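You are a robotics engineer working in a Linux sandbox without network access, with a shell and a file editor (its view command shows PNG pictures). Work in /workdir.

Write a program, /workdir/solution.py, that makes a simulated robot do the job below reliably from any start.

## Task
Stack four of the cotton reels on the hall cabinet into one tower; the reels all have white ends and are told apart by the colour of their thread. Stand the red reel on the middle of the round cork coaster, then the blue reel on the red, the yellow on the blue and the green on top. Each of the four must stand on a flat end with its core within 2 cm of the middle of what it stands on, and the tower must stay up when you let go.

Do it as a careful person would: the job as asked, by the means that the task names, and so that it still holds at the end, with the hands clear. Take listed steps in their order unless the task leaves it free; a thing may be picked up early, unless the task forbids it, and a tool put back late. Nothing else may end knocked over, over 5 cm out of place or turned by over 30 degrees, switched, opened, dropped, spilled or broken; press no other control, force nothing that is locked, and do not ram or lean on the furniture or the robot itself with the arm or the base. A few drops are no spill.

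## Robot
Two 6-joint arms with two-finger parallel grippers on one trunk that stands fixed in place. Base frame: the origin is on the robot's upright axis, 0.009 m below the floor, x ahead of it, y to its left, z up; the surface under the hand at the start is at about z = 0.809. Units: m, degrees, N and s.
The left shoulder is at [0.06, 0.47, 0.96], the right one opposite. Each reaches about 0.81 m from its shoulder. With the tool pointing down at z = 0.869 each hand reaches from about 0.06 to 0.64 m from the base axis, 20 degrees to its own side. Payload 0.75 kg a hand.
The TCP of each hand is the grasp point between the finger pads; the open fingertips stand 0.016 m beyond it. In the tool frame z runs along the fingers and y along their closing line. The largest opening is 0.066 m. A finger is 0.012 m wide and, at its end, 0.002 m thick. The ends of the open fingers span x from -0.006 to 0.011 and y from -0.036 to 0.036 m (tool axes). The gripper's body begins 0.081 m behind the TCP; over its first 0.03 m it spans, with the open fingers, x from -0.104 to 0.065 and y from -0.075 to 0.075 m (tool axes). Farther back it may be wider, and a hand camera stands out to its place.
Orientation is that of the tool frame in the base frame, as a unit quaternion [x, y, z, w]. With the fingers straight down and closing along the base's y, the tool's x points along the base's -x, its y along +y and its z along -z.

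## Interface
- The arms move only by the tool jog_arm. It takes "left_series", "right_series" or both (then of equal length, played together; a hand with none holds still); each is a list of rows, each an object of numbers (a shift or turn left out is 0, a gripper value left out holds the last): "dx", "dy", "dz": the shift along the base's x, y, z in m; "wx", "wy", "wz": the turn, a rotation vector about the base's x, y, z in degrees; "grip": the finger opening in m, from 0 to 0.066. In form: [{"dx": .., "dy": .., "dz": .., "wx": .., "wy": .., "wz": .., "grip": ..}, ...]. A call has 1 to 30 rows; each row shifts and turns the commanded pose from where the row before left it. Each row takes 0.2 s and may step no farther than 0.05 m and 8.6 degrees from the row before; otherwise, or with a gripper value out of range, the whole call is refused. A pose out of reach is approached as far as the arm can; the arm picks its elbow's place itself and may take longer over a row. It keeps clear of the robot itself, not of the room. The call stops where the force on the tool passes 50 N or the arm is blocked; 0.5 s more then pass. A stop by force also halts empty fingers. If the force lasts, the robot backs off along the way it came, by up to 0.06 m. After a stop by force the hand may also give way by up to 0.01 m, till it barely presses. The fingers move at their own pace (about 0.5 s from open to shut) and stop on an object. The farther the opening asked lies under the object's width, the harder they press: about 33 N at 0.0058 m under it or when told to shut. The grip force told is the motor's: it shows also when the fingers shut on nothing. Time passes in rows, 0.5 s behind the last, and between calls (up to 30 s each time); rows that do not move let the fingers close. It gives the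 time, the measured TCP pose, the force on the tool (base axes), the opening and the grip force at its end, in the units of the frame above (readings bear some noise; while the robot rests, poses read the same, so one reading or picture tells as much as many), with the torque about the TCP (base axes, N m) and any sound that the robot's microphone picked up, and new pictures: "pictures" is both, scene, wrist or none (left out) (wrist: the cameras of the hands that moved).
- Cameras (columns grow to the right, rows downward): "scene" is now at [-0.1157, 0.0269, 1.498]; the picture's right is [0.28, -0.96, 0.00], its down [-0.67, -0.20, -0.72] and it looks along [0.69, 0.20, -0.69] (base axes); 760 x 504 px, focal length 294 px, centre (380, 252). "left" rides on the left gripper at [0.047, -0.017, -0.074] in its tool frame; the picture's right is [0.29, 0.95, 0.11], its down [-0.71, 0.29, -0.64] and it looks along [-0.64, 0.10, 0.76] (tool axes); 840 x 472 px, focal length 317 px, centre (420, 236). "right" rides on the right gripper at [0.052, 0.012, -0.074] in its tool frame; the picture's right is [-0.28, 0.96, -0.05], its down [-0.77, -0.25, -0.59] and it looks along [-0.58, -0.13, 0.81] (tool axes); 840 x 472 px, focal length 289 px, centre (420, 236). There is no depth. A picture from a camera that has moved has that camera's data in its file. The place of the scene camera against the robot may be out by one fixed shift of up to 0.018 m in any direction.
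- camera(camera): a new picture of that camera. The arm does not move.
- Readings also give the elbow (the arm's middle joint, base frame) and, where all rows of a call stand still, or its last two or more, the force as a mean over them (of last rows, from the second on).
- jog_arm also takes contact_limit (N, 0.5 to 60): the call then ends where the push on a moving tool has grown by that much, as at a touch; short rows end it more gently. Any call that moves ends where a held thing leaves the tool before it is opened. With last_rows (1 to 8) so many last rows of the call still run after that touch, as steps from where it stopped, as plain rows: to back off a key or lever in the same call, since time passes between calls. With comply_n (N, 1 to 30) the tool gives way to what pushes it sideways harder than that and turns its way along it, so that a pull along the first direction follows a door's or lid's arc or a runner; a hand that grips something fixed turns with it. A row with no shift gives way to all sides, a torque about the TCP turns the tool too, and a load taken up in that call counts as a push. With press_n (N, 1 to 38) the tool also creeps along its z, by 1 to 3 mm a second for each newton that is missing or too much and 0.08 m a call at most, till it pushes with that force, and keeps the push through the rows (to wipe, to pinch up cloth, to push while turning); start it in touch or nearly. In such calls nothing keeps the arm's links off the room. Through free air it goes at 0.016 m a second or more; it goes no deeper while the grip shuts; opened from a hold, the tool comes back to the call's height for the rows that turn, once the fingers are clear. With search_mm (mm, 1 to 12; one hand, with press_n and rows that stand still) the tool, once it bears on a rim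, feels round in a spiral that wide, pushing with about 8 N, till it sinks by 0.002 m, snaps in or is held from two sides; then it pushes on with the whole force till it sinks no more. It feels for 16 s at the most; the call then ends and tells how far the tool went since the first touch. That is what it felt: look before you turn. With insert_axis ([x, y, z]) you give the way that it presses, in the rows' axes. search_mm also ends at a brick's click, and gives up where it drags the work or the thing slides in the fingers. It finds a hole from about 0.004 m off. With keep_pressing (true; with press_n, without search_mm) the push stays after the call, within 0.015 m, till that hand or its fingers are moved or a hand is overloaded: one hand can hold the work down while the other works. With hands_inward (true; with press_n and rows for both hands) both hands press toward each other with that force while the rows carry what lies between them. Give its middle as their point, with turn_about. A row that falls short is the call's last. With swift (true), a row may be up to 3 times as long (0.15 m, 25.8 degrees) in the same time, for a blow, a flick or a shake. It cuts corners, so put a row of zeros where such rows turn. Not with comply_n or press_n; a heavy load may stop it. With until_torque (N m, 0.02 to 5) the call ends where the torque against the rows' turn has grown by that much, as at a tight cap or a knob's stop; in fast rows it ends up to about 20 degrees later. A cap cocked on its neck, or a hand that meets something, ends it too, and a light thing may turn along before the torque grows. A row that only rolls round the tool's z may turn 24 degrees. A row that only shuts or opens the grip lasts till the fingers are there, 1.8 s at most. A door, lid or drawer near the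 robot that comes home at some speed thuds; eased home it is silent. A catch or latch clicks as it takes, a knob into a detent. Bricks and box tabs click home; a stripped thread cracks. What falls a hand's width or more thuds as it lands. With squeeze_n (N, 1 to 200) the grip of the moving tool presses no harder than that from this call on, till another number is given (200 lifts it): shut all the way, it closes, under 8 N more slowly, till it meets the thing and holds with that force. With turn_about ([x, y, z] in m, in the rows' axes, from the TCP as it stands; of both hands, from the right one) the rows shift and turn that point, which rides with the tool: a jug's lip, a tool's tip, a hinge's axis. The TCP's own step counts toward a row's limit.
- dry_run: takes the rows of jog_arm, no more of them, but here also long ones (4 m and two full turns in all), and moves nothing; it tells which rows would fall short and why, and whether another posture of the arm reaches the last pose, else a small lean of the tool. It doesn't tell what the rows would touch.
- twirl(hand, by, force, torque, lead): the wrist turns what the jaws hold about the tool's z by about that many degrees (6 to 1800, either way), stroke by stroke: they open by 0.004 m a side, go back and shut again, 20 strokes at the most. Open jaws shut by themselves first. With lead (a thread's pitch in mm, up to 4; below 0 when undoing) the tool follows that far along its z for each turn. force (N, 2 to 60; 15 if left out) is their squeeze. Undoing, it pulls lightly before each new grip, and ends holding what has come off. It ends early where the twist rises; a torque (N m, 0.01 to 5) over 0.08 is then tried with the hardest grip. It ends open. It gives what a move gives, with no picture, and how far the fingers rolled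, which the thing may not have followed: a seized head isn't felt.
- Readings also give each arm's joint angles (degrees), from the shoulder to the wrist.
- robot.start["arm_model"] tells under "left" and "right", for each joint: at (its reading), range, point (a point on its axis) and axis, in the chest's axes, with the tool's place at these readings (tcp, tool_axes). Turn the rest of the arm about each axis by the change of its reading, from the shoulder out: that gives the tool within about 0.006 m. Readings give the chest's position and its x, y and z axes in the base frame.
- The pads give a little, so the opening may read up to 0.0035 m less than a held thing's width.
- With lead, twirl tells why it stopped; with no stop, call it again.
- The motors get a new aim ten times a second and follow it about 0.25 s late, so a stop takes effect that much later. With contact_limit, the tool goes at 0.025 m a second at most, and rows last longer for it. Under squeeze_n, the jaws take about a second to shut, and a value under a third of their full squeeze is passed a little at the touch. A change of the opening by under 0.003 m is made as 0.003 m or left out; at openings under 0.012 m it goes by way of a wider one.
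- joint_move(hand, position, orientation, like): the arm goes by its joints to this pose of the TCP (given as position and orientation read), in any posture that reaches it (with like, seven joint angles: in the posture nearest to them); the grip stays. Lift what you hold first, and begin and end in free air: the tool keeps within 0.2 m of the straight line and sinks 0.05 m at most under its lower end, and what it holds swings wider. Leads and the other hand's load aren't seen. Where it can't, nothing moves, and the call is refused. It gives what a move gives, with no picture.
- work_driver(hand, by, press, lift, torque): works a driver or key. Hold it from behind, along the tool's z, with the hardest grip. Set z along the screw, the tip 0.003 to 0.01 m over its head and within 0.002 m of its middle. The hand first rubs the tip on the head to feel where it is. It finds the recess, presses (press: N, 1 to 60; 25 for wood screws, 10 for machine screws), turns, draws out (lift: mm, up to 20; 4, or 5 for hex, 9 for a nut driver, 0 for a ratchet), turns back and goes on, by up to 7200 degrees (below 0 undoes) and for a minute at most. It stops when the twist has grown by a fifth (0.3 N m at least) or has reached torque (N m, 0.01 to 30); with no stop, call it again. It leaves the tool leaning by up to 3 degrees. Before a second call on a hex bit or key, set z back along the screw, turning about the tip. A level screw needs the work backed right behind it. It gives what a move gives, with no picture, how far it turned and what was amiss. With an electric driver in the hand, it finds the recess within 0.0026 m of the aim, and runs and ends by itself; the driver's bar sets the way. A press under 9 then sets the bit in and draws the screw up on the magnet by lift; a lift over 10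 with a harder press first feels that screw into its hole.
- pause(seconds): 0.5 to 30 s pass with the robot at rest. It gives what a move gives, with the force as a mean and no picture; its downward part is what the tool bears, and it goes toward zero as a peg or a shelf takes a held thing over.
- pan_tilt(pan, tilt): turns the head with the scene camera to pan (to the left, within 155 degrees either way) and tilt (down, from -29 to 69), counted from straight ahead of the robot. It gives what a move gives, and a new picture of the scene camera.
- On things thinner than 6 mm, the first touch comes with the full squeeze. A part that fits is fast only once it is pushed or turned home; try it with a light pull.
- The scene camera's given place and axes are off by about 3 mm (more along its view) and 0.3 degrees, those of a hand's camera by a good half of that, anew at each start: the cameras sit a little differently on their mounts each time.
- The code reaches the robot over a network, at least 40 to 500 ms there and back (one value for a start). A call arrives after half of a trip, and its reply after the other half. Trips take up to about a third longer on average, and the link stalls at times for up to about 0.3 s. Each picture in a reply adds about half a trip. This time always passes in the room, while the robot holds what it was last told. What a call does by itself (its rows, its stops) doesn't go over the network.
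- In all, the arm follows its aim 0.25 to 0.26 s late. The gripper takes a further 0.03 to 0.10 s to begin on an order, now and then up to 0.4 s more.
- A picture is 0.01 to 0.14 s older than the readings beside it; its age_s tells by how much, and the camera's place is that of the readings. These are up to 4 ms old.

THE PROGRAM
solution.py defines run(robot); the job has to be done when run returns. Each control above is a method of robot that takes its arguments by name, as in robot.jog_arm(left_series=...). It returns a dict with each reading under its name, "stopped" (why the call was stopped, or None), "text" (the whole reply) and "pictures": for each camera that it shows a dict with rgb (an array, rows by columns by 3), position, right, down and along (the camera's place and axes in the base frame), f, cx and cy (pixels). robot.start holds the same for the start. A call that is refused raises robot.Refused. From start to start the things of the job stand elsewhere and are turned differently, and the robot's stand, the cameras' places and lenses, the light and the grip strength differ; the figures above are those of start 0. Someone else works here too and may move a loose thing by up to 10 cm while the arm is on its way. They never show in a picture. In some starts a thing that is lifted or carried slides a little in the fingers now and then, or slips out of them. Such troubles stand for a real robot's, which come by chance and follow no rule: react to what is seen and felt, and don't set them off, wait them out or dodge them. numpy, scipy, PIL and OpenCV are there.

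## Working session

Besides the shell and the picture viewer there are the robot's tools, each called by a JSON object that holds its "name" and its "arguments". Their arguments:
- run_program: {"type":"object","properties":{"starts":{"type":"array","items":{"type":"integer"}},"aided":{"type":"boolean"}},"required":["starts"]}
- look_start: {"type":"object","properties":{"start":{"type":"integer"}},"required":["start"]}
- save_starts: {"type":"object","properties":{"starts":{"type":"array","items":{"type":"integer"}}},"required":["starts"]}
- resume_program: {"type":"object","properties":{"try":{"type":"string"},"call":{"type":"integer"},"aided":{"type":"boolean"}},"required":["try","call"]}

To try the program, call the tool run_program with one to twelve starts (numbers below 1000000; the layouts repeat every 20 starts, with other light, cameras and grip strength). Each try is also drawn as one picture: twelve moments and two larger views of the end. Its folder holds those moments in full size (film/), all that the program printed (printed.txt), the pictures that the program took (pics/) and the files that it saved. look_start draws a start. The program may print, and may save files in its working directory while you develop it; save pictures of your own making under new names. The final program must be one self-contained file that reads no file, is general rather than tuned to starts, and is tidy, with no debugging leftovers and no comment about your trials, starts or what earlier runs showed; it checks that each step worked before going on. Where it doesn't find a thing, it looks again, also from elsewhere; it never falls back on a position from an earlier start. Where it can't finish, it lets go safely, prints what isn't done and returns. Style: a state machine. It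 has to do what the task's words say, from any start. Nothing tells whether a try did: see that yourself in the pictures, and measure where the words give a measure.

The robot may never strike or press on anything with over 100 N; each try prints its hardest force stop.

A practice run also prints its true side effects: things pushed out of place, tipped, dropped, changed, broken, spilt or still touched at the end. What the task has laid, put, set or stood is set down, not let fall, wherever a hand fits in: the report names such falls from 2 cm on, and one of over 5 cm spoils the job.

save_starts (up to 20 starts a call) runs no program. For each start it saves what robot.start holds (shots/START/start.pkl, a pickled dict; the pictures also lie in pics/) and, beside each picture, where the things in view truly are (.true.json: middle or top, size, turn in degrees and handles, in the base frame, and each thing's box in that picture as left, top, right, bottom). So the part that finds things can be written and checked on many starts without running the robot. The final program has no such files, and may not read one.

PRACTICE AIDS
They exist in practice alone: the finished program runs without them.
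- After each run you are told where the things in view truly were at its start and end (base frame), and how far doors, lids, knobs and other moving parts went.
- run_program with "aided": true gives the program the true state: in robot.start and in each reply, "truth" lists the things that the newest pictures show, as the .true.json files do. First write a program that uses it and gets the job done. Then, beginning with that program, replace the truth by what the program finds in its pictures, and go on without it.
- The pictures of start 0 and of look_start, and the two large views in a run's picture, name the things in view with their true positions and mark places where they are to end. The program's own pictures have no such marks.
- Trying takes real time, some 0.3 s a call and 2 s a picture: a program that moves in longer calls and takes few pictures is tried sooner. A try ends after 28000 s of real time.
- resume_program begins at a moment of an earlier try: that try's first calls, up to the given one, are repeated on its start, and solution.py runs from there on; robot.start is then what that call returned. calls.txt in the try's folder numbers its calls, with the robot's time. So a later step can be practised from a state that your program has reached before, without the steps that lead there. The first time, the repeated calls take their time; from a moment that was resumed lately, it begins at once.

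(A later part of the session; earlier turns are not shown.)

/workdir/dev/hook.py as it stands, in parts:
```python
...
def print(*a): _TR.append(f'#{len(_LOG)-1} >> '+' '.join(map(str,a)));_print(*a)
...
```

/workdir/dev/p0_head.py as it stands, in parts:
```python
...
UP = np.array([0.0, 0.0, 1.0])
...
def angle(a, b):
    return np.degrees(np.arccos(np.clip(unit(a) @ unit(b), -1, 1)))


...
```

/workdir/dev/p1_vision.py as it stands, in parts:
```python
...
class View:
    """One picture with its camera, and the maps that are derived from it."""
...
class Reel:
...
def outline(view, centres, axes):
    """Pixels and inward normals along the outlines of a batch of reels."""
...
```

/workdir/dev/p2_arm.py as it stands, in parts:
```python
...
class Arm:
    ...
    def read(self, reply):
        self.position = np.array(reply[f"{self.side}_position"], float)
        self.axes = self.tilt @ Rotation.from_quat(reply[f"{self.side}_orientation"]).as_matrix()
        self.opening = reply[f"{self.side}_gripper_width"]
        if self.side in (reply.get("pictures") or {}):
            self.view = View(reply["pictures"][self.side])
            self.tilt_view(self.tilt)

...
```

```bash
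cd /workdir && cat dev/p3_job.py; cat dev/hook.py; cat dev/build.sh
```

```text
# ---------------------------------------------------------------- the state machine

class State(Enum):
    SURVEY = auto()     # map the top with the scene camera, choose the next reel
    SEARCH = auto()     # something is missing: look from elsewhere
    PLAN = auto()       # choose the hand, the grasp and the goal
    SIGHT = auto()      # find the reel with the hand camera
    GRASP = auto()      # close in on it and shut the fingers
    LIFT = auto()
    CARRY = auto()      # bring it over its goal and find that with the hand camera
    REFIND = auto()     # the goal is not where it was: map again, reel in hand
    STACK = auto()      # lower it by sight onto the coaster or the tower
    PUT_DOWN = auto()   # or lower it onto a free spot
    RELEASE = auto()
    CHECK = auto()      # see that it stands as it should
    RECOVER = auto()
    GIVE_UP = auto()
    DONE = auto()


class Job:
    """Each state is a method of the same name that returns the next state."""

    # Head pan and tilt, and how much farther the hands draw back, for repeated surveys.
    LOOKS = ((0, 48, 0.0), (12, 54, 0.06), (-12, 42, 0.03))
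    MAX_SETBACKS, MAX_PLANS = 20, 45

    def __init__(self, robot):
        self.robot = robot
        self.arms = [Arm(robot, side) for side in HANDS]
        self.stacked = 0        # reels that were set on the tower and seen to stand there
        self.setbacks = self.plans = self.looks = self.refinds = 0
        self.doubted = []       # reels of the map that a hand camera did not confirm
        self.map = self.planner = self.move = self.drop = None
        self.loose = {}         # colour: reel on the map
        self.reel = None        # the reel being moved, on the map
        self.seen = None        # the same reel as the hand camera last saw it
        self.held = None        # the same reel in the tool frame
        self.held_up = None     # the direction in the tool frame that was up at the grasp
        self.rest = None        # the point on which it is to rest, in the arm's frame

    def run(self):
        state = State.SURVEY
        while state is not State.DONE:
            try:
                state = getattr(self, state.name.lower())()
            except (Setback, self.robot.Refused) as trouble:
                print(f"{state.name}: {trouble}")
                self.setbacks += 1
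                if state is State.GIVE_UP:
                    return
                state = State.RECOVER if self.setbacks < self.MAX_SETBACKS + 3 else State.GIVE_UP

    # ---- looking and deciding

    def survey(self):
        pan, tilt, back = self.LOOKS[self.looks]
        for arm in sorted(self.arms, key=lambda a: a is not self.arm):
            arm.park(back)
        self.draw_map(pan, tilt)
        if len(self.map.tower) < self.stacked or self.missing():
            return State.SEARCH
        return self.choose_reel()

    def draw_map(self, pan, tilt):
        picture = self.robot.pan_tilt(pan=pan, tilt=tilt)["pictures"]["scene"]
        self.map = Map(View(picture, far=True))
        self.loose = {}
        for colour, candidates in self.map.candidates.items():
            likely = [reel for reel in candidates if self.doubts_about(reel) < 2]
            if likely:
                self.loose[colour] = likely[0]

    def doubts_about(self, reel):
        return sum(r.colour == reel.colour and norm(r.centre - reel.centre) < 0.012
                   for r in self.doubted)

    def missing(self):
        """The name of a thing that is needed now but is not on the map."""
        if self.map.coaster is None:
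            return "coaster"
        count = len(self.map.tower)
        if count <= self.stacked and count < len(ORDER) and ORDER[count] not in self.loose:
            return ORDER[count]
        return None

    def search(self):
        self.looks = (self.looks + 1) % len(self.LOOKS)
        if self.looks:
            return State.SURVEY
        for arm in self.arms:
            if self.missing():
                self.sweep(arm)
        if self.missing():
            print(f"Could not find: {self.missing()}")
            return State.GIVE_UP
        return self.choose_reel()

    def sweep(self, arm):
        """Pass a hand camera over the top until nothing is missing."""
        self.arm = arm
        for x, across in ((0.3, 0.75), (0.22, 0.45), (0.36, 0.45), (0.36, 0.15), (0.22, 0.15)):
            place = np.array([x, across * arm.shoulder[1], ROUGH_HEIGHT + 0.21])
            arm.go(place, tool_axes(0.7 * arm.heading(place), 20), look=True)
            if self.missing() == "coaster":
                coaster = find_coaster(arm.view, Map.MIDDLE + arm.offset, 0.3)
                if coaster is not None:
                    level = ROUGH_HEIGHT + COASTER_THICKNESS
                    self.map.find_tower(self.map.view, flat(coaster - arm.offset) + level * UP)
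            else:
                anywhere = Reel(self.missing(), Map.MIDDLE + HALF * UP + arm.offset, UP)
                reel = search_reel(arm.view, anywhere, 0.6)
                if reel is not None and reel.score > GOOD_FIT:
                    self.loose[reel.colour] = reel.moved(-arm.offset)
            if not self.missing():
                break
        arm.park()

    def choose_reel(self):
        """The next reel in the order, unless another one is in its way."""
        self.looks = 0
        tower = self.map.tower
        self.stacked = min(self.stacked, len(tower))
        if self.stacked == len(ORDER):
            print("Done: the tower stands on the coaster, " + ", ".join(ORDER) + ".")
            return State.DONE
        in_the_way = [reel for reel in self.loose.values()
                      if norm(flat(reel.centre - self.map.coaster)) < 0.04]
        if len(tower) > self.stacked:
            self.reel = tower[-1]
        elif in_the_way and not tower:
            self.reel = in_the_way[-1]
        else:
            self.reel = self.loose[ORDER[self.stacked]]
        return State.PLAN

    def make_planner(self):
        reels = self.map.tower + list(self.loose.values())
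        others = [reel for reel in reels if reel.colour != self.reel.colour]
        self.planner = Planner(self.map, self.reel, others, self.stacked)

    def plan(self):
        self.plans += 1
        if self.setbacks >= self.MAX_SETBACKS or self.plans > self.MAX_PLANS:
            return State.GIVE_UP
        self.make_planner()
        self.move = self.planner.plan(self.arms, self.reel.colour == ORDER[self.stacked])
        if self.move is None:
            self.doubted.append(self.reel)
            raise Setback(f"no clear way to move the {self.reel.colour} reel")
        if self.move.arm is not self.arm:
            self.arm.park()
            self.arm = self.move.arm
        return State.SIGHT

    def travel(self, position, axes):
        """Go over whatever is in the way, come down to a pose and take a picture there."""
        arm = self.arm
        height = self.planner.travel_height(arm.position - arm.offset, position - arm.offset)
        height = max(height + (arm.offset[2] if arm.calibrated else 0.02), position[2] + 0.012)
        if norm(flat(position - arm.position)) > 0.02 or angle(arm.axes[:, 1], axes[:, 1]) > 8:
            arm.rise_to(height)
            arm.go(flat(position) + height * UP, axes, speed=0.15 if self.held is None else 0.1)
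        arm.go(position, axes, speed=0.06, look=True)

    # ---- picking up

    def sight(self):
        arm, grasp = self.arm, self.move.grasp
        if abs(arm.opening - grasp.opening) > 0.004:
            arm.grip(grasp.opening)
        expected = self.reel.moved(arm.offset)
        for lookout in ([0.02, 0, -0.11], [0.07, 0, -0.17]):
            self.travel(grasp.position + arm.offset + grasp.axes @ lookout, grasp.axes)
            seen = search_reel(arm.view, expected, 0.12)
            if seen is not None:
                break
        else:
            self.doubted.append(self.reel)
            raise Setback(f"the {self.reel.colour} reel is not where the map has it")
        self.seen = arm.level_on(seen)
        drift = self.seen.centre - expected.centre
        if norm(drift) < (0.02 if arm.calibrated else 0.05):
            arm.offset, arm.calibrated = arm.offset + drift, True
        elif not self.doubts_about(self.reel):
            self.doubted.append(self.reel)
            raise Setback(f"the {self.reel.colour} reel has moved")
        turned = abs(self.seen.axis @ self.reel.axis) < np.cos(np.radians(10))
        self.reel = self.seen.moved(-arm.offset)
        return State.PLAN if turned or norm(drift) > 0.012 else State.GRASP

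    def grasp(self):
        arm, axes = self.arm, self.move.grasp.axes
        for back in (0.055, 0.025, 0.008):
            axes = self.squared_up(axes)
            miss = grasp_point(self.seen, axes) - back * axes[:, 2] - arm.position
            arm.go(arm.position + miss, axes if back > 0.01 else None, speed=0.05, look=True)
            self.see_standing(level=back > 0.04)
        for attempt in range(5):
            miss = grasp_point(self.seen, axes) - arm.position
            if norm(flat(miss)) < 0.002 + 0.0007 * attempt and -0.002 < miss[2] < 0.004:
                break
            arm.nudge(miss, look=True)
            self.see_standing()
        else:
            raise Setback(f"the fingers did not come round the {self.reel.colour} reel")
        self.held = self.seen.moved(-arm.position).moved(0, arm.axes.T)
        self.held_up, self.refinds = UP @ arm.axes, 0
        arm.grip(0.0)
        self.check_grip()
        return State.LIFT

    def squared_up(self, axes):
        """Turn a grasp so that it closes straight across or along a lying reel."""
        if self.seen.upright:
            return axes
        along = unit(flat(self.seen.axis))
        across = np.cross(UP, along)
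        nearest = max((along, across, -along, -across), key=lambda line: line @ axes[:, 1])
        return turn_between(axes[:, 1], nearest) @ axes

    def see_standing(self, level=False):
        """Follow the reel that the hand is closing in on."""
        view = self.arm.view
        if abs(unit(self.seen.centre - view.place) @ self.seen.axis) > 0.93:
            return      # seen end on, it shows no thread
        reel = fit_reel(view, self.seen, 0.004, 2 if self.seen.upright else 5)
        if reel.score < max(FAIR_FIT, 0.6 * self.seen.score):
            reel = search_reel(view, self.seen, 0.012)
        if reel is None or norm(reel.centre - self.seen.centre) > 0.012:
            raise Setback(f"the {self.reel.colour} reel has moved")
        self.seen = self.arm.level_on(reel) if level else reel

    def holds(self):
        return 1.4 * THREAD_RADIUS < self.arm.opening < 1.3 * REEL_HEIGHT

    def check_grip(self):
        if not self.holds():
            raise Setback(f"the {self.reel.colour} reel is not in the fingers")

    def see_held(self):
        """Measure anew how the reel sits in the fingers, for it may have slid."""
        self.check_grip()
        arm = self.arm
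        guess = self.held.moved(arm.position, arm.axes)
        reel = fit_reel(arm.view, guess, 0.002, 3)
        if reel.score < max(0.9 * guess.score, FAIR_FIT) or angle(reel.axis, guess.axis) > 2:
            tries = [fit_reel(arm.view, fit_reel(arm.view, guess, slack, 15), 0.002, 6)
                     for slack in (0.003, 0.005, 0.008)]
            reel = max([reel] + tries, key=lambda r: r.score)
        if reel.score < 0.75 * FAIR_FIT:
            raise Setback(f"the {reel.colour} reel cannot be made out in the fingers")
        self.held = reel.moved(-arm.position).moved(0, arm.axes.T)
        self.seen = reel

    def lift(self):
        self.arm.rise_to(self.arm.position[2] + 0.045, look=True)
        self.see_held()
        return State.CARRY

    # ---- setting down

    def held_top(self):
        """The direction in the tool frame that is to point up when the reel is set down."""
        return self.held.axis if self.move.stand else self.held_up

    def over_rest(self, gap, axes):
        """The place of the TCP at which the held reel hangs this far over its rest."""
        height = gap + depth_below(axes @ self.held.axis)
        return self.rest + height * UP - axes @ self.held.centre

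    def righted(self, axes):
        """The tool axes nearest to these at which the held reel is upright."""
        axis = axes @ self.held.axis
        return turn_between(axis * np.sign(axis[2]), UP) @ axes

    def carry(self):
        arm, move = self.arm, self.move
        self.drop = self.planner.release(arm, self.held.centre, self.held_top(), move.goal,
                                         0 if move.to_tower else SAFE_LEAN + 5)
        if self.drop is None:
            raise Setback(f"the {self.reel.colour} reel sits badly in the fingers")
        self.rest = move.goal + arm.offset
        if not move.to_tower:
            self.travel(self.over_rest(0.03, self.drop.axes), self.drop.axes)
            return State.PUT_DOWN
        axes = self.righted(self.drop.axes)
        self.travel(self.over_rest(0.008, axes) - 0.05 * axes[:, 2], axes)
        self.see_held()
        if self.stacked:
            support = search_reel(arm.view, self.support(), 0.025, self.seen)
            if support is None or angle(support.axis, UP) > 12:
                return State.REFIND
            self.rest = arm.level_on(support).centre + HALF * UP
        elif not self.see_rest(0.025):
            return State.REFIND
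        return State.STACK

    def support(self):
        return Reel(ORDER[self.stacked - 1], self.rest - HALF * UP, UP)

    def see_rest(self, within, top_shows=True):
        """Find the coaster or the tower's top again; False if it is not there."""
        view = self.arm.view
        if self.stacked:
            support = fit_reel(view, self.support(), 0.003, 0.3, self.seen, not top_shows)
            rest = support.centre + HALF * UP if support.score > 0.75 * FAIR_FIT else None
        else:
            rest = find_coaster(view, self.rest, within, self.seen)
        if rest is None or norm(rest - self.rest) > within:
            return False
        self.rest = rest
        return True

    def refind(self):
        arm, old_goal = self.arm, self.move.goal
        self.refinds += 1
        if self.refinds > 3:
            raise Setback("the hand camera does not find the place for the reel")
        away = unit(flat(arm.shoulder - old_goal)) * (0.14 + 0.06 * self.refinds)
        height = self.planner.travel_height(old_goal, old_goal + away)
        self.travel(flat(old_goal + away) + height * UP + arm.offset, arm.axes)
        clutter = self.planner.ground
        self.draw_map(*self.LOOKS[self.refinds - 1][:2])
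        self.map.clutter = clutter      # the new picture has the arm in it
        if self.map.coaster is None or len(self.map.tower) < self.stacked:
            return State.REFIND
        self.make_planner()
        self.move.goal = self.planner.tower_top()
        return State.CARRY

    def stack(self):
        arm = self.arm
        for attempt in range(4):
            axes = self.righted(arm.axes)
            if attempt:
                arm.rise_to(self.over_rest(0.04, axes)[2])
            arm.go(self.over_rest(0.022, axes), axes, speed=0.04, look=True)
            for step in range(10):
                self.see_held()
                if not self.see_rest(0.012, top_shows=step == 0):
                    return State.REFIND
                miss = self.over_rest(0, arm.axes) - arm.position
                gap, aside = -miss[2], norm(flat(miss))
                if angle(self.righted(arm.axes)[:, 2], arm.axes[:, 2]) > 5 + attempt:
                    break
                if gap < 0.0045 and aside < 0.0015 + 0.0002 * step + 0.0005 * attempt:
                    self.touch_down(gap, 0.001 if self.stacked else 0.003)
                    if self.sits_well():
                        return State.RELEASE
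                    break
                if gap < 0.001:
                    break
                sink = min(0.55 * gap, gap - 0.003 - 0.5 * aside)
                arm.nudge(flat(miss) - max(sink, 0.0005 if gap > 0.003 else 0) * UP, look=True)
        raise Setback(f"the {self.reel.colour} reel could not be lined up")

    def touch_down(self, gap, doubt):
        """Lower by a gap that is known within some doubt; stop where the hand is borne."""
        arm, start, asked = self.arm, self.arm.position[2], 0.0
        step = max(gap - doubt, 0.001)
        while step > 0.0004:
            arm.nudge(-step * UP, speed=0.012)
            asked += step
            sunk = start - arm.position[2]
            if asked - sunk > (0.003 if sunk > gap - 2 * doubt else 0.009):
                return
            step = min(gap + doubt - sunk, 0.002)

    def sits_well(self):
        self.arm.look()
        self.see_held()
        if not self.see_rest(0.012, top_shows=False):
            return False
        miss = self.over_rest(0, self.arm.axes) - self.arm.position
        return norm(flat(miss)) < (0.004 if self.stacked else 0.008) and miss[2] > -0.004

    def put_down(self):
        self.see_held()
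        self.arm.go(self.over_rest(0.012, self.arm.axes), speed=0.04)
        self.touch_down(self.arm.position[2] - self.over_rest(0, self.arm.axes)[2], 0.009)
        return State.RELEASE

    def release(self):
        arm = self.arm
        arm.grip(REEL_HEIGHT + 0.008)
        self.held = None
        arm.grip(self.drop.opening)
        if arm.opening < REEL_HEIGHT + 0.008:
            raise Setback("the fingers did not open")
        arm.rise_to(arm.position[2] + 0.03)
        return State.CHECK if self.move.to_tower else State.SURVEY

    def check(self):
        arm, colour = self.arm, self.reel.colour
        expected = Reel(colour, self.rest + HALF * UP, UP)
        arm.go(expected.centre + arm.axes @ [0.005, 0, -0.085], speed=0.08, look=True)
        self.seen = search_reel(arm.view, expected, 0.02)
        if self.seen is None or angle(self.seen.axis, UP) > 9:
            raise Setback(f"the {colour} reel does not stand where it was set")
        self.seen = arm.level_on(self.seen)
        foot = self.rest = self.seen.centre - HALF * UP
        if not self.see_rest(0.015, top_shows=False):
            raise Setback(f"what is under the {colour} reel cannot be made out")
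        sight = self.rest - arm.view.place
        aside = norm(arm.view.place + sight * (foot - arm.view.place)[2] / sight[2] - foot)
        if aside > (0.007 if self.stacked else 0.012):
            raise Setback(f"the {colour} reel stands {1000 * aside:.0f} mm off the middle")
        print(f"The {colour} reel stands, {1000 * aside:.1f} mm from the middle.")
        self.stacked += 1
        return State.SURVEY

    # ---- when things go wrong

    def recover(self):
        """Get clear. A reel that is still in the fingers goes down on a free spot."""
        arm = self.arm
        arm.look()
        if self.held is None or not self.holds():
            self.held = None
            if arm.opening > REEL_HEIGHT:
                arm.grip(max(arm.opening, NARROW + 0.008))
            arm.rise_to(arm.position[2] + 0.03)
            return State.SURVEY
        if self.setbacks <= self.MAX_SETBACKS:
            spots = self.planner.free_spots(arm.position - arm.offset)
            for stand, spot in product((True, False), spots):
                self.move = Plan(arm, self.move.grasp, spot, False, stand)
                if self.planner.release(arm, self.held.centre, self.held_top(), spot, SAFE_LEAN):
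                    return State.CARRY
        return State.GIVE_UP

    def give_up(self):
        print("Not done: not stacked are " + ", ".join(ORDER[self.stacked:]) + ".")
        arm = self.arm
        if self.held is not None and self.holds():      # back to where it came from
            axes = self.move.grasp.axes
            self.rest = self.reel.centre - depth_below(self.reel.axis) * UP + arm.offset
            self.travel(self.over_rest(0.012, axes), axes)
            self.touch_down(0.012, 0.009)
            arm.grip(self.move.grasp.opening)
        for arm in sorted(self.arms, key=lambda a: a is not self.arm):
            arm.park()
        return State.DONE


def run(robot):
    Job(robot).run()


# ======== development recorder
import pickle as _pk, time as _tm, traceback as _tb
_LOG=[];_EV=[];_TR=[];_print=print
def print(*a): _TR.append(f'#{len(_LOG)-1} >> '+' '.join(map(str,a)));_print(*a)
def _mm(v): return '['+' '.join('%.1f'%(1e3*x) for x in v)+']'
class _Rec:
    def __init__(s,r): s._r=r;s.start=r.start;s.Refused=r.Refused;s.keep('start',{},r.start)
    def keep(s,n,k,o):
        c={a:b for a,b in o.items() if a not in('pictures','text')}
        c['pictures']={m:{a:(b if a!='rgb' else cv2.imencode('.png',b)[1]) for a,b in p.items()} for m,p in (o.get('pictures') or {}).items()}
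        _LOG.append((n,k,c))
    def __getattr__(s,n):
        def f(**k):
            o=getattr(s._r,n)(**k);s.keep(n,k,o);return o
        return f
def _true(p,name='cotton reel'):
    T=[t for t in _LOG[-1][2].get('truth') or [] if t['name']==name]
    if not T: return None
    return min(T,key=lambda t:norm(np.array(t['centre'])-p))
def _err(p,name='cotton reel'):
    t=_true(p,name)
    return '' if t is None else f' err {_mm(p-t["centre"])} tilt {t["tilt"]}'
def _wrap(name,show):
    f=getattr(Job,name)
    def g(s,*a,**k):
        r=f(s,*a,**k);_TR.append(f'#{len(_LOG)-1} {name}: {show(s,r)}');return r
    setattr(Job,name,g)
def _rl(r): return f'{r.colour} {_mm(r.centre)} s{r.score:.2f} lean {angle(r.axis,UP):.1f}'
def _ps(a,p): return f'pitch {np.degrees(np.arctan2(-p.axes[2,0],-p.axes[2,2])):.0f} swivel {np.degrees(np.arctan2(-p.axes[0,1],p.axes[1,1]))-a.heading(p.position):.0f} open {p.opening} cost {p.cost:.1f}'
_wrap('draw_map',lambda s,r:f'coaster {None if s.map.coaster is None else _mm(s.map.coaster)} tower {[round(float(t.score),2) for t in s.map.tower]} '+'; '.join(_rl(x) for x in s.loose.values()))
_wrap('plan',lambda s,r:f'{r.name} {s.reel.colour} {s.arm.side} {_ps(s.arm,s.move.grasp)} tower {s.move.to_tower} stand {s.move.stand}')
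_wrap('sight',lambda s,r:f'{r.name} {_rl(s.seen)} offset {_mm(s.arm.offset)} tilt {angle(s.arm.tilt[:,2],UP):.1f}'+_err(s.seen.centre))
_wrap('see_standing',lambda s,r:f'tool {_mm(s.arm.to_tool(s.seen.centre))} s{s.seen.score:.2f} lean {angle(s.seen.axis,UP):.1f} lead {1e3*s.arm.lead:.0f}'+_err(s.seen.centre))
_wrap('see_held',lambda s,r:f'tool {_mm(s.held.centre)} s{s.seen.score:.2f} lean {angle(s.seen.axis,UP):.1f} w {s.arm.opening} lead {1e3*s.arm.lead:.0f}'+_err(s.seen.centre))
_wrap('see_rest',lambda s,r:f'{r} miss {_mm(s.rest+HALF*UP-s.seen.centre)}'+(_err(s.rest-HALF*UP) if s.stacked else _err(s.rest-.003*UP,'coaster')))
_wrap('carry',lambda s,r:f'{r.name} {_ps(s.arm,s.drop)} rest-goal {_mm(s.rest-s.move.goal-s.arm.offset)}')
_wrap('touch_down',lambda s,r:f'lead {1e3*s.arm.lead:.1f}')
for _n in('stack','refind','recover','search','grasp','release'): _wrap(_n,lambda s,r:r.name)
def _tap(name):
    f=globals()[name]
    def g(view,*a,**k):
        r=f(view,*a,**k);d=lambda x:vars(x).copy() if isinstance(x,Reel) else x
        _EV.append(dict(fn=name,by=_tb.extract_stack()[-2].name,call=len(_LOG)-1,place=view.place.copy(),axes=view.axes.copy(),a=[d(x) for x in a],k={n:d(x) for n,x in k.items()},r=d(r)));return r
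    globals()[name]=g
for _n in('fit_reel','search_reel','find_coaster'): _tap(_n)
def run(robot):
    try: Job(_Rec(robot)).run()
    finally:
        _pk.dump((_LOG,_EV),open('log.pkl','wb'));open('trace.txt','w').write('\n'.join(_TR)+'\n')
#!/bin/bash
# build.sh [dev]  -> solution.py from the parts; "dev" appends the recorder
cd /workdir; cat dev/p0_head.py dev/p1_vision.py dev/p2_arm.py dev/p3_job.py > solution.py
[ "$1" = dev ] && cat dev/hook.py >> solution.py
python -c "import solution"
```

```bash
cd /workdir && ls runs/004_start1 runs/004_start1/film; cat runs/004_start1/trace.txt | cut -c1-220 | head -90
```

```text
runs/004_start1:
calls.txt
film
film.png
log.pkl
pics
printed.txt
solution.py
trace.txt

runs/004_start1/film:
00_0s.png
01_22s.png
02_60s.png
03_78s.png
04_119s.png
05_146s.png
06_206s.png
07_239s.png
08_299s.png
09_339s.png
10_388s.png
11_398s.png
#4 draw_map: coaster [388.7 97.4 806.0] tower [] red [267.5 -46.8 815.0] s0.61 lean 0.0; blue [460.5 14.5 815.0] s0.63 lean 0.0; yellow [273.8 223.3 815.0] s0.70 lean 0.0; green [418.4 269.2 815.0] s0.60 lean 0.0
#4 plan: SIGHT red left pitch 25 swivel 0 open 0.066 cost 0.0 tower True stand True
#6 sight: PLAN red [269.2 -62.4 807.3] s0.82 lean 0.0 offset [1.7 -15.6 -7.7] tilt 3.0 err [-2.8 -5.4 -4.7] tilt 0
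#6 plan: SIGHT red left pitch 25 swivel 0 open 0.066 cost 0.0 tower True stand True
#7 sight: GRASP red [269.0 -62.3 808.6] s0.83 lean 0.0 offset [1.6 -15.5 -6.4] tilt 3.0 err [-3.0 -5.3 -3.4] tilt 0
#8 see_standing: tool [1.0 0.6 58.6] s0.82 lean 0.0 lead 1 err [-1.6 -5.9 0.0] tilt 0
#9 see_standing: tool [3.9 2.2 31.8] s0.92 lean 0.3 lead 1 err [-1.1 -5.8 0.6] tilt 0
#10 see_standing: tool [2.0 1.8 15.1] s0.93 lean 0.8 lead 1 err [-0.8 -5.9 1.0] tilt 0
#11 see_standing: tool [3.0 -0.7 7.7] s0.92 lean 0.8 lead 2 err [-0.8 -5.8 1.2] tilt 0
#12 grasp: LIFT
#13 see_held: tool [4.9 0.4 7.1] s0.79 lean 3.3 w 0.0255 lead 24 err [-0.0 -4.8 0.9] tilt 2
#16 see_held: tool [5.0 0.6 7.5] s0.72 lean 1.0 w 0.0255 lead 3 err [0.7 -4.9 -0.1] tilt 3
#16 see_rest: True miss [14.3 -9.8 -49.0] err [-3.0 0.3 1.8] tilt 0
#16 carry: STACK pitch 26 swivel 0 open 0.066 cost 0.0 rest-goal [1.7 5.5 5.3]
#17 see_held: tool [5.3 0.8 7.4] s0.74 lean 1.6 w 0.0255 lead 0 err [0.7 -5.3 0.7] tilt 0
#17 see_rest: True miss [3.2 -4.4 -22.5] err [-2.2 -0.6 1.2] tilt 0
#18 see_held: tool [5.6 0.4 7.8] s0.77 lean 1.7 w 0.0255 lead 0 err [-0.3 -5.5 -0.2] tilt 0
#18 see_rest: True miss [1.1 -2.9 -10.6] err [-1.2 -3.4 0.2] tilt 0
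#19 see_held: tool [5.1 0.4 7.7] s0.76 lean 1.7 w 0.0255 lead 0 err [-0.3 -5.7 0.6] tilt 0
#19 see_rest: True miss [-1.0 -1.0 -5.2] err [-1.2 -3.6 0.3] tilt 0
#20 see_held: tool [5.0 0.5 7.9] s0.74 lean 1.7 w 0.0255 lead 0 err [0.0 -5.0 0.1] tilt 0
#20 see_rest: True miss [-0.9 0.0 -3.7] err [-0.9 -4.0 0.4] tilt 0
#24 touch_down: lead -3.1
#25 see_held: tool [5.1 0.5 7.7] s0.73 lean 1.0 w 0.0255 lead -3 err [0.2 -5.5 0.8] tilt 1
#25 see_rest: True miss [-2.1 1.7 -0.3] err [-0.9 -3.9 0.5] tilt 0
#25 stack: RELEASE
#28 release: CHECK
#29 see_rest: True miss [-3.6 4.1 2.6] err [-3.8 -0.7 0.9] tilt 0
#29 >> The red reel stands, 3.6 mm from the middle.
#32 draw_map: coaster [388.8 97.2 806.0] tower [0.64] blue [460.4 14.8 815.0] s0.63 lean 0.0; yellow [273.6 224.0 815.0] s0.69 lean 0.0; green [418.5 269.1 815.0] s0.60 lean 0.0
#32 plan: SIGHT blue left pitch 25 swivel 15 open 0.066 cost 0.1 tower True stand True
#34 sight: GRASP blue [463.4 -1.9 809.8] s0.71 lean 0.0 offset [3.0 -16.7 -5.2] tilt 3.4 err [-2.6 -6.9 -2.2] tilt 0
#35 see_standing: tool [1.9 3.4 60.6] s0.67 lean 0.0 lead 1 err [-0.4 -5.5 0.0] tilt 0
#36 see_standing: tool [1.9 0.2 31.5] s0.74 lean 0.7 lead 2 err [0.2 -5.3 0.5] tilt 0
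#37 see_standing: tool [1.5 0.3 13.0] s0.66 lean 0.9 lead 3 err [0.3 -5.0 1.1] tilt 0
#38 see_standing: tool [3.0 0.1 8.9] s0.66 lean 0.8 lead 3 err [0.3 -5.3 1.1] tilt 0
#39 grasp: LIFT
#40 see_held: tool [0.5 3.1 20.5] s0.60 lean 16.0 w 0.0257 lead 28 err [9.9 -6.6 -8.9] tilt 2
#43 see_held: tool [0.5 3.5 22.5] s0.57 lean 0.1 w 0.0257 lead -9 err [10.8 -10.0 -6.5] tilt 16
#43 carry: STACK pitch 39 swivel 16 open 0.066 cost 1.1 rest-goal [-0.7 -0.6 1.9]
#44 see_held: tool [0.2 3.6 22.7] s0.56 lean 1.0 w 0.0257 lead -4 err [11.1 -10.4 -7.5] tilt 15
#44 see_rest: True miss [2.7 -3.9 -15.6] err [-2.2 -6.4 0.8] tilt 0
#45 see_held: tool [0.1 3.9 23.4] s0.56 lean 1.2 w 0.0257 lead -4 err [11.1 -11.1 -7.9] tilt 15
#45 see_rest: True miss [-1.1 -0.2 -7.1] err [-2.0 -6.3 1.0] tilt 0
#46 see_held: tool [0.1 3.6 23.6] s0.56 lean 1.3 w 0.0257 lead -6 err [11.0 -10.7 -8.0] tilt 16
#46 see_rest: True miss [-2.1 0.1 -4.9] err [-2.1 -6.5 1.1] tilt 0
#47 see_held: tool [-0.3 3.6 23.9] s0.57 lean 1.3 w 0.0257 lead -6 err [11.5 -10.7 -7.5] tilt 16
#47 see_rest: True miss [-2.5 1.3 -5.3] err [-1.9 -6.4 1.1] tilt 0
#48 see_held: tool [-0.1 3.4 24.1] s0.58 lean 1.2 w 0.0257 lead -6 err [11.1 -11.5 -7.4] tilt 16
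#48 see_rest: True miss [-0.2 1.9 -4.5] err [-2.1 -6.6 1.1] tilt 0
#51 touch_down: lead -8.3
#52 see_held: tool [0.1 3.5 23.9] s0.58 lean 1.1 w 0.0257 lead -8 err [11.7 -11.5 -7.6] tilt 16
#52 see_rest: True miss [0.0 0.6 0.6] err [-2.3 -6.9 0.9] tilt 0
#52 stack: RELEASE
#55 release: CHECK
#56 >> CHECK: the blue reel does not stand where it was set
#59 recover: SURVEY
#62 draw_map: coaster [389.2 97.1 806.0] tower [0.64] blue [268.6 140.6 815.0] s0.61 lean 0.0; yellow [274.8 223.8 815.0] s0.68 lean 0.0; green [418.5 269.1 815.0] s0.60 lean 0.0
#62 plan: SIGHT blue right pitch 30 swivel 0 open 0.066 cost 0.1 tower True stand True
#64 sight: PLAN blue [272.2 127.0 806.2] s0.66 lean 0.0 offset [3.5 -13.7 -8.8] tilt 2.8
#64 plan: SIGHT blue right pitch 30 swivel 0 open 0.066 cost 0.1 tower True stand True
#65 sight: GRASP blue [274.2 128.9 805.3] s0.71 lean 0.0 offset [5.5 -11.7 -9.7] tilt 2.4
#66 see_standing: tool [5.0 -0.0 61.3] s0.71 lean 0.0 lead -1
#67 see_standing: tool [5.2 -0.3 31.8] s0.75 lean 0.8 lead -2
#68 see_standing: tool [1.2 -0.4 15.0] s0.89 lean 1.1 lead -0
#69 see_standing: tool [5.7 -0.6 7.3] s0.87 lean 1.4 lead -1
#70 grasp: LIFT
#71 see_held: tool [6.6 -0.7 6.2] s0.76 lean 3.9 w 0.0253 lead 27 err [2.6 -2.0 -1.0] tilt 178
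#74 see_held: tool [6.5 -0.7 6.2] s0.69 lean 0.4 w 0.0253 lead 23 err [2.1 -1.8 -1.4] tilt 178
#74 carry: STACK pitch 32 swivel -0 open 0.066 cost 0.6 rest-goal [0.0 -1.2 3.7]
#75 see_held: tool [6.5 -0.7 6.1] s0.69 lean 1.7 w 0.0253 lead -1 err [2.5 -1.0 -1.3] tilt 177
#75 see_rest: True miss [-0.5 0.9 -21.1] err [1.0 -3.1 -1.3] tilt 0
#76 see_held: tool [6.4 -0.6 6.3] s0.69 lean 2.5 w 0.0253 lead -6 err [2.1 -1.3 -1.3] tilt 176
#76 see_rest: True miss [-1.7 -1.9 -14.8] err [1.4 -3.1 -1.1] tilt 0
#77 see_held: tool [6.7 -0.9 6.3] s0.69 lean 2.5 w 0.0253 lead -6 err [2.4 -1.8 -1.7] tilt 176
#77 see_rest: True miss [-0.8 -0.3 -6.2] err [1.6 -3.1 -0.9] tilt 0
#78 see_held: tool [6.6 -0.8 6.2] s0.68 lean 2.6 w 0.0253 lead -5 err [3.0 -1.5 -1.1] tilt 176
#78 see_rest: True miss [-0.2 0.5 -3.5] err [1.8 -3.0 -0.7] tilt 0
#85 touch_down: lead -8.9
#86 see_held: tool [6.8 -0.8 6.3] s0.69 lean 2.7 w 0.0253 lead -9 err [2.0 -2.0 -1.4] tilt 176
#86 see_rest: True miss [-0.4 0.4 -0.1] err [0.6 -3.6 -0.5] tilt 0
#86 stack: RELEASE
#89 release: CHECK
#90 see_rest: True miss [-0.8 0.2 -0.3] err [-1.4 -3.5 -4.2] tilt 0
#90 >> The blue reel stands, 1.0 mm from the middle.
#93 draw_map: coaster [389.0 97.2 806.0] tower [0.6, 0.5] yellow [273.6 224.0 815.0] s0.68 lean 0.0; green [418.5 269.1 815.0] s0.60 lean 0.0
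#94 plan: SIGHT yellow left pitch 25 swivel 30 open 0.066 cost 0.4 tower True stand True
#95 >> SIGHT: the left arm was stopped: stopped in row 4 (left hand): the arm was blocked (upper arm on something outside); the commanded pose is now the measured one
#98 recover: SURVEY
#100 draw_map: coaster [389.0 97.1 806.0] tower [0.6, 0.5] yellow [273.7 223.1 815.0] s0.68 lean 0.0; green [418.2 268.9 815.0] s0.60 lean 0.0
```

```bash
cd /workdir && cat runs/004_start0/trace.txt | cut -c1-200
```

```text
#3 draw_map: coaster [427.7 87.1 806.0] tower [] red [329.8 -90.7 815.0] s0.70 lean 0.0; blue [386.8 -30.8 815.0] s0.75 lean 0.0; yellow [302.6 169.0 815.0] s0.73 lean 0.0; green [534.3 205.5 815.0] s
#3 plan: SIGHT red left pitch 25 swivel 30 open 0.066 cost 0.5 tower True stand True
#5 sight: PLAN red [321.2 -104.8 818.4] s0.79 lean 0.0 offset [-8.6 -14.1 3.4] tilt 2.8 err [2.2 -3.8 -5.6] tilt 0
#5 plan: SIGHT red left pitch 25 swivel 30 open 0.066 cost 0.7 tower True stand True
#6 sight: GRASP red [321.5 -105.3 819.1] s0.78 lean 0.0 offset [-8.3 -14.6 4.1] tilt 3.1 err [2.5 -4.3 -4.9] tilt 0
#7 see_standing: tool [-0.7 2.9 62.0] s0.78 lean 0.0 lead 2 err [4.1 -2.7 -3.6] tilt 0
#8 see_standing: tool [2.9 0.6 31.0] s0.89 lean 0.4 lead 2 err [4.3 -2.1 -2.9] tilt 0
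#9 see_standing: tool [3.3 -0.8 14.1] s0.93 lean 0.7 lead 2 err [4.2 -1.8 -2.7] tilt 0
#10 see_standing: tool [2.6 0.6 7.7] s0.94 lean 0.7 lead 3 err [4.5 -1.6 -2.6] tilt 0
#11 grasp: LIFT
#12 see_held: tool [3.9 2.7 7.9] s0.77 lean 3.0 w 0.0255 lead 28 err [5.4 -1.4 -3.1] tilt 2
#15 see_held: tool [4.0 2.5 7.9] s0.66 lean 1.5 w 0.0255 lead -4 err [4.3 -3.1 -2.9] tilt 3
#15 see_rest: True miss [9.5 -14.2 -53.8] err [-1.2 -0.3 -1.7] tilt 0
#15 carry: STACK pitch 26 swivel 0 open 0.066 cost 0.0 rest-goal [-3.5 1.2 3.2]
#16 see_held: tool [4.2 2.4 7.5] s0.75 lean 0.4 w 0.0255 lead -2 err [3.8 -2.8 -2.1] tilt 1
#16 see_rest: True miss [5.4 -6.5 -20.8] err [1.1 -2.3 -2.9] tilt 0
#17 see_held: tool [4.2 2.4 7.6] s0.74 lean 0.2 w 0.0255 lead -1 err [3.7 -3.0 -2.8] tilt 1
#17 see_rest: True miss [0.2 0.7 -9.2] err [1.8 -2.3 -3.0] tilt 0
#18 see_held: tool [4.3 2.6 7.8] s0.75 lean 0.3 w 0.0255 lead -4 err [3.2 -3.1 -2.3] tilt 1
#18 see_rest: True miss [-0.6 1.9 -6.7] err [1.6 -2.3 -3.0] tilt 0
#19 see_held: tool [4.3 2.5 7.8] s0.74 lean 0.6 w 0.0255 lead -6 err [3.5 -2.4 -2.0] tilt 2
#19 see_rest: True miss [-0.6 2.2 -6.0] err [1.9 -2.2 -3.0] tilt 0
#20 see_held: tool [4.2 2.4 7.6] s0.73 lean 0.6 w 0.0255 lead -5 err [4.0 -2.3 -2.2] tilt 2
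#20 see_rest: True miss [0.8 0.8 -3.6] err [1.8 -2.5 -2.7] tilt 0
#24 touch_down: lead -9.4
#25 see_held: tool [4.1 2.3 7.8] s0.71 lean 1.0 w 0.0255 lead -9 err [4.3 -2.4 -2.2] tilt 2
#25 see_rest: True miss [-0.2 2.0 -0.5] err [2.1 -2.5 -2.7] tilt 0
#25 stack: RELEASE
#28 release: CHECK
#29 see_rest: True miss [-2.2 5.3 3.3] err [0.1 0.9 -1.2] tilt 0
#29 >> The red reel stands, 4.0 mm from the middle.
#32 draw_map: coaster None tower [] red [433.1 86.7 815.0] s0.83 lean 0.0; blue [386.5 -31.0 815.0] s0.73 lean 0.0; yellow [303.5 169.1 815.0] s0.75 lean 0.0; green [534.4 205.6 815.0] s0.72 lean 0.0
#32 search: SURVEY
#35 draw_map: coaster None tower [] red [432.5 87.9 815.0] s0.82 lean 0.0; blue [385.9 -29.8 815.0] s0.74 lean 0.0; yellow [302.6 171.9 815.0] s0.75 lean 0.0; green [533.1 206.1 815.0] s0.72 lean 0.0
#35 search: SURVEY
#38 draw_map: coaster None tower [] red [432.4 84.8 815.0] s0.85 lean 0.0; blue [386.7 -32.0 815.0] s0.74 lean 0.0; yellow [303.0 168.2 815.0] s0.76 lean 0.0; green [535.1 203.5 815.0] s0.69 lean 0.0
#40 search: PLAN
#40 plan: SIGHT blue left pitch 25 swivel 0 open 0.066 cost 0.0 tower True stand True
#42 sight: GRASP blue [374.3 -47.3 818.3] s0.70 lean 0.0 offset [-12.4 -15.3 3.3] tilt 2.9 err [1.3 -4.3 -5.7] tilt 0
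#43 see_standing: tool [-1.5 0.7 61.3] s0.74 lean 0.0 lead -1 err [3.4 -3.8 -4.0] tilt 0
#44 see_standing: tool [5.3 3.0 34.5] s0.81 lean 0.5 lead -3 err [4.0 -3.6 -3.9] tilt 0
#45 see_standing: tool [2.0 0.4 15.2] s0.82 lean 0.6 lead -2 err [4.3 -3.3 -3.4] tilt 0
#46 see_standing: tool [3.7 -1.1 7.1] s0.76 lean 0.7 lead -1 err [4.0 -3.2 -3.4] tilt 0
#47 grasp: LIFT
#48 see_held: tool [6.1 2.8 6.4] s0.70 lean 3.2 w 0.0255 lead 24 err [4.1 -3.0 -3.4] tilt 2
#51 see_held: tool [6.2 2.6 6.9] s0.60 lean 1.0 w 0.0255 lead 2 err [4.9 -2.4 -2.7] tilt 2
#51 carry: STACK pitch 26 swivel 0 open 0.066 cost 0.8 rest-goal [2.1 2.0 3.1]
#52 see_held: tool [6.1 2.3 6.6] s0.63 lean 0.1 w 0.0255 lead -2 err [4.7 -2.9 -2.5] tilt 2
#52 see_rest: True miss [3.2 -3.2 -22.7] err [1.8 -1.1 -1.1] tilt 0
#53 see_held: tool [6.2 2.4 6.7] s0.62 lean 0.3 w 0.0255 lead -2 err [4.2 -2.1 -1.8] tilt 2
#53 see_rest: True miss [-0.3 -0.0 -10.3] err [2.0 -1.1 -1.0] tilt 0
#54 see_held: tool [6.0 2.4 6.5] s0.63 lean 0.7 w 0.0255 lead -5 err [3.8 -2.7 -2.6] tilt 2
#54 see_rest: True miss [-1.7 1.6 -7.3] err [2.1 -1.1 -0.9] tilt 0
#55 see_held: tool [6.3 2.6 6.7] s0.61 lean 1.0 w 0.0255 lead -7 err [3.9 -2.8 -2.5] tilt 2
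#55 see_rest: True miss [-1.9 1.7 -6.5] err [2.0 -1.1 -1.0] tilt 0
#56 see_held: tool [6.0 2.4 7.0] s0.63 lean 0.7 w 0.0255 lead -5 err [4.4 -1.9 -2.2] tilt 2
#56 see_rest: True miss [-0.4 -0.2 -2.8] err [2.0 -1.2 -1.0] tilt 0
#60 touch_down: lead -7.6
#61 see_held: tool [6.3 2.6 6.7] s0.64 lean 1.0 w 0.0255 lead -7 err [4.5 -1.9 -2.0] tilt 2
#61 see_rest: True miss [-0.5 -0.3 1.1] err [2.0 -1.2 -0.9] tilt 0
#61 stack: RELEASE
#64 release: CHECK
#65 see_rest: True miss [0.5 -0.3 0.4] err [1.9 -1.6 -3.8] tilt 0
#65 >> The blue reel stands, 0.9 mm from the middle.
#69 draw_map: coaster [427.3 87.3 806.0] tower [0.65, 0.69] yellow [303.7 170.8 815.0] s0.73 lean 0.0; green [534.9 205.8 815.0] s0.63 lean 0.0
#69 plan: SIGHT yellow left pitch 25 swivel -15 open 0.066 cost 0.1 tower True stand True
#71 sight: GRASP yellow [295.0 150.9 818.2] s0.77 lean 0.0 offset [-8.7 -19.9 3.2] tilt 2.1 err [2.0 -4.1 -5.8] tilt 0
#72 see_standing: tool [-3.7 3.0 60.1] s0.76 lean 0.0 lead -7 err [3.0 -3.0 -4.2] tilt 0
#73 see_standing: tool [4.3 0.4 32.3] s0.88 lean 0.3 lead -7 err [3.2 -2.8 -3.6] tilt 0
#74 see_standing: tool [2.9 -1.4 16.6] s0.91 lean 0.5 lead -7 err [2.8 -2.4 -3.5] tilt 0
#75 see_standing: tool [3.6 0.2 8.1] s0.89 lean 0.6 lead -7 err [3.1 -2.4 -3.2] tilt 0
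#76 grasp: LIFT
#77 see_held: tool [5.1 2.6 7.4] s0.71 lean 2.1 w 0.0255 lead 6 err [3.8 -3.0 -3.6] tilt 2
#80 see_held: tool [5.2 2.6 7.6] s0.63 lean 0.5 w 0.0255 lead -8 err [4.3 -2.3 -2.8] tilt 1
#80 carry: STACK pitch 25 swivel 0 open 0.066 cost 0.8 rest-goal [-1.6 2.0 4.2]
#81 see_held: tool [5.2 2.6 7.9] s0.64 lean 0.7 w 0.0255 lead -5 err [4.7 -2.7 -3.1] tilt 2
#81 see_rest: True miss [3.0 -5.0 -21.2] err [4.7 -3.7 -4.3] tilt 0
#82 see_held: tool [5.1 2.6 7.6] s0.65 lean 1.0 w 0.0255 lead -3 err [4.2 -2.8 -3.2] tilt 2
#82 see_rest: True miss [1.7 -0.5 -8.1] err [4.9 -3.3 -4.3] tilt 0
#83 see_held: tool [5.3 2.7 7.4] s0.65 lean 0.9 w 0.0255 lead -3 err [4.3 -2.4 -2.4] tilt 2
#83 see_rest: True miss [0.7 1.2 -4.8] err [5.1 -3.3 -4.2] tilt 0
#84 see_held: tool [5.3 2.4 7.3] s0.65 lean 0.7 w 0.0255 lead -4 err [4.1 -2.7 -2.8] tilt 2
#84 see_rest: True miss [-0.3 1.4 -4.7] err [4.7 -3.3 -4.4] tilt 0
#87 touch_down: lead -7.7
#88 see_held: tool [5.3 2.4 7.3] s0.65 lean 0.3 w 0.0255 lead -8 err [4.5 -2.9 -2.4] tilt 1
#88 see_rest: True miss [-1.6 3.4 -0.9] err [4.9 -2.5 -3.2] tilt 0
#88 stack: RELEASE
#91 release: CHECK
#92 see_rest: True miss [-1.0 3.9 -1.9] err [3.3 -2.6 -6.3] tilt 0
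#92 >> The yellow reel stands, 5.1 mm from the middle.
#95 draw_map: coaster [427.5 87.1 806.0] tower [0.64, 0.69, 0.72] green [534.9 205.8 815.0] s0.68 lean 0.0
#95 plan: SIGHT green left pitch 30 swivel -30 open 0.066 cost 0.6 tower True stand True
#97 sight: GRASP green [520.4 185.1 818.0] s0.61 lean 0.0 offset [-14.5 -20.7 3.0] tilt 2.4 err [0.4 -4.9 -6.0] tilt 0
#98 see_standing: tool [2.3 0.5 60.8] s0.65 lean 0.0 lead -3 err [2.4 -4.7 -4.2] tilt 0
#99 see_standing: tool [4.1 0.6 32.6] s0.72 lean 0.4 lead -3 err [2.8 -4.4 -3.7] tilt 0
#100 see_standing: tool [3.6 0.1 15.2] s0.65 lean 0.7 lead -3 err [2.7 -3.9 -3.0] tilt 0
#101 see_standing: tool [5.0 -0.1 7.1] s0.62 lean 0.6 lead -3 err [2.7 -4.0 -2.9] tilt 0
#102 grasp: LIFT
#103 see_held: tool [6.9 2.5 6.4] s0.54 lean 2.7 w 0.0248 lead 19 err [3.3 -3.0 -3.0] tilt 2
#106 see_held: tool [6.9 2.3 6.3] s0.53 lean 0.1 w 0.0248 lead 7 err [3.9 -2.2 -1.8] tilt 1
#106 carry: STACK pitch 31 swivel 0 open 0.066 cost 0.8 rest-goal [0.9 5.0 5.8]
#107 see_held: tool [6.7 2.4 5.9] s0.55 lean 1.3 w 0.0248 lead -3 err [4.5 -2.5 -1.7] tilt 3
#107 see_rest: True miss [5.4 -4.3 -27.4] err [1.9 -1.9 -2.1] tilt 0
#108 see_held: tool [7.0 2.2 6.2] s0.55 lean 1.3 w 0.0248 lead -4 err [4.2 -2.3 -2.2] tilt 3
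#108 see_rest: True miss [1.1 0.4 -12.6] err [2.2 -1.9 -1.8] tilt 0
#109 see_held: tool [6.9 2.1 5.7] s0.56 lean 1.7 w 0.0248 lead -6 err [3.7 -2.7 -1.4] tilt 3
#109 see_rest: True miss [-1.4 1.7 -8.3] err [2.3 -2.0 -1.7] tilt 0
#110 see_held: tool [7.0 2.3 6.2] s0.56 lean 1.7 w 0.0248 lead -8 err [4.0 -2.9 -2.1] tilt 3
#110 see_rest: True miss [-1.7 1.1 -5.7] err [2.3 -1.8 -1.8] tilt 0
#111 see_held: tool [6.7 2.2 6.4] s0.56 lean 1.3 w 0.0248 lead -4 err [3.5 -2.5 -1.7] tilt 3
#111 see_rest: True miss [-0.2 -1.6 -1.0] err [2.3 -2.1 -1.7] tilt 0
#115 touch_down: lead -7.6
#116 see_held: tool [6.8 2.3 6.3] s0.55 lean 1.7 w 0.0248 lead -8 err [3.7 -3.3 -1.6] tilt 4
#116 see_rest: True miss [-0.7 -0.9 -0.2] err [2.0 -2.2 -0.8] tilt 0
#116 stack: RELEASE
#119 release: CHECK
#120 see_rest: True miss [-0.7 -1.0 0.1] err [2.3 -4.1 -2.9] tilt 0
#120 >> The green reel stands, 1.2 mm from the middle.
#122 draw_map: coaster [427.5 87.0 806.0] tower [0.63, 0.68, 0.66, 0.57] 
#122 >> Done: the tower stands on the coaster, red, blue, yellow, green.
```

```bash
cd /workdir && cat > dev/lib.py <<'E'
import sys,pickle,numpy as np,cv2
sys.path.insert(0,'/workdir')
src=''.join(open(f'/workdir/dev/{p}.py').read() for p in('p0_head','p1_vision','p2_arm','p3_job'))
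exec(compile(src,'/workdir/dev/_all.py','exec'))
open('/workdir/dev/_all.py','w').write(src)
np.set_printoptions(precision=4,suppress=True,linewidth=170)
def load(run): return pickle.load(open(f'/workdir/runs/{run}/log.pkl','rb'))
def pic(LOG,i,cam=None):
    P=LOG[i][2]['pictures']; cam=cam or list(P)[0]
    p=dict(P[cam]); p['rgb']=cv2.imdecode(p['rgb'],1); return p
def evview(LOG,e):
    i=e['call']
    while not LOG[i][2]['pictures']: i-=1
    cam=list(LOG[i][2]['pictures'])[0]
    v=View(pic(LOG,i),far=cam=='scene'); v.place=e['place'];v.axes=e['axes'];return v
def R(d): return Reel(**d) if isinstance(d,dict) else d
def draw(im,v,r,col,k=1,o=(0,0)):
    px,_=outline(v,r.centre[None],r.axis[None])
    for p in px[0]: cv2.circle(im,tuple(np.round((p+.5-o)*k).astype(int)),2,col,-1)
def save(n,im): cv2.imwrite(f'/tmp/{n}.png',np.ascontiguousarray(im[...,::-1]))
E
cat > /tmp/a.py <<'E'
import sys;sys.path.insert(0,'/workdir/dev')
from lib import *
LOG,EV=load('004_start1')
ims=[]
for c in (38,40):
    im=pic(LOG,c)['rgb'].copy()
    for e in EV:
        if e['call']==c and e['fn']=='fit_reel':
            v=evview(LOG,e);r=R(e['r']);print(c,e['a'][1:],r.centre,r.score,angle(r.axis,UP))
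            draw(im,v,r,(255,0,0) if angle(r.axis,UP)>8 else (0,255,0))
    ims.append(im)
save('a',np.vstack(ims))
for i in range(92,100):
    n,k,o=LOG[i];print(i,n,np.array(o['left_position']),o['left_joint angles'],o['left_elbow'],o['stopped'])
print(LOG[0][2]['arm_model']['left'])
E
python /tmp/a.py
```

```text
38 [0.004, 2] [ 0.4663 -0.0003  0.8131] 0.6628710379445449 0.8476093215110889
40 [0.002, 3] [0.466  0.0025 0.8512] 0.5904646045192301 3.084151679477341
40 [0.003, 15] [0.4711 0.0011 0.8448] 0.6226823915554661 10.882259786081596
40 [0.002, 6] [0.4736 0.0005 0.8416] 0.600734444425617 15.3191923971484
40 [0.005, 15] [0.4738 0.0004 0.8413] 0.6038537902749685 15.722269927547952
40 [0.002, 6] [0.4739 0.0004 0.8411] 0.6032338870344705 16.026602628317328
40 [0.008, 15] [0.4739 0.0004 0.8413] 0.6039532996308454 15.81005408515725
40 [0.002, 6] [0.4739 0.0004 0.8411] 0.6031935910234685 16.03295096998383
92 jog_arm [0.2799 0.4209 1.1047] [12.9, -36.2, 0.0, 115.1, -0.3, 83.6, 0.6] [-0.0661, 0.4991, 1.237] None
93 pan_tilt [0.2799 0.4209 1.1047] [12.9, -36.2, 0.0, 115.1, -0.3, 83.6, 0.6] [-0.0661, 0.4991, 1.237] None
94 jog_arm [0.2799 0.4209 1.1047] [12.9, -36.2, 0.0, 115.1, -0.3, 83.6, 0.6] [-0.0661, 0.4991, 1.237] None
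95 jog_arm [0.2671 0.3828 1.0667] [27.7, -38.3, 0.0, 124.0, -5.7, 75.5, 16.0] [-0.0629, 0.535, 1.2319] stopped in row 4 (left hand): the arm was blocked (upper arm on something outside); the commanded pose is now the measured one
96 jog_arm [0.267  0.3827 1.0669] [27.7, -38.3, 0.0, 124.0, -5.6, 75.6, 16.0] [-0.0629, 0.535, 1.2319] None
97 jog_arm [0.267  0.3827 1.0669] [27.7, -38.3, 0.0, 124.0, -5.6, 75.6, 16.0] [-0.0629, 0.535, 1.2319] None
98 jog_arm [0.2652 0.3818 1.12  ] [28.2, -37.2, 0.0, 113.2, -5.5, 84.9, 15.3] [-0.058, 0.5331, 1.235] None
99 jog_arm [0.2796 0.4226 1.0836] [12.4, -37.0, 0.0, 119.6, -0.3, 79.9, 0.1] [-0.0698, 0.4992, 1.236] None
{'at': [40.43, 7.12, 0.0, 88.6, 0.14, 85.09, 40.31], 'range': [[-175.0, 175.0], [-104.0, 70.0], [0.0, 0.0], [2.0, 178.0], [-175.0, 175.0], [-105.0, 126.0], [-175.0, 175.0]], 'point': [[0.06, 0.47, -0.048], [0.06, 0.47, 0.0], [0.06, 0.47, 0.0], [0.1333, 0.4076, 0.2903], [0.2848, 0.2785, 0.2704], [0.3605, 0.214, 0.2604], [0.3592, 0.2148, 0.1557]], 'axis': [[0.0, 0.0, -1.0], [0.6485, 0.7612, 0.0], [0.0, 0.0, 0.0], [0.6485, 0.7612, 0.0], [-0.7575, 0.6452, 0.0996], [0.6483, 0.7614, -0.0024], [0.0123, -0.0073, 0.9999]], 'slides': [False, False, False, False, False, False, False], 'tcp': [0.3581, 0.2154, 0.0607], 'tool_axes': [[-0.9999, 0.0009, 0.0115], [0.001, 1.0, 0.0073], [-0.0115, 0.0073, -0.9999]]}
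```

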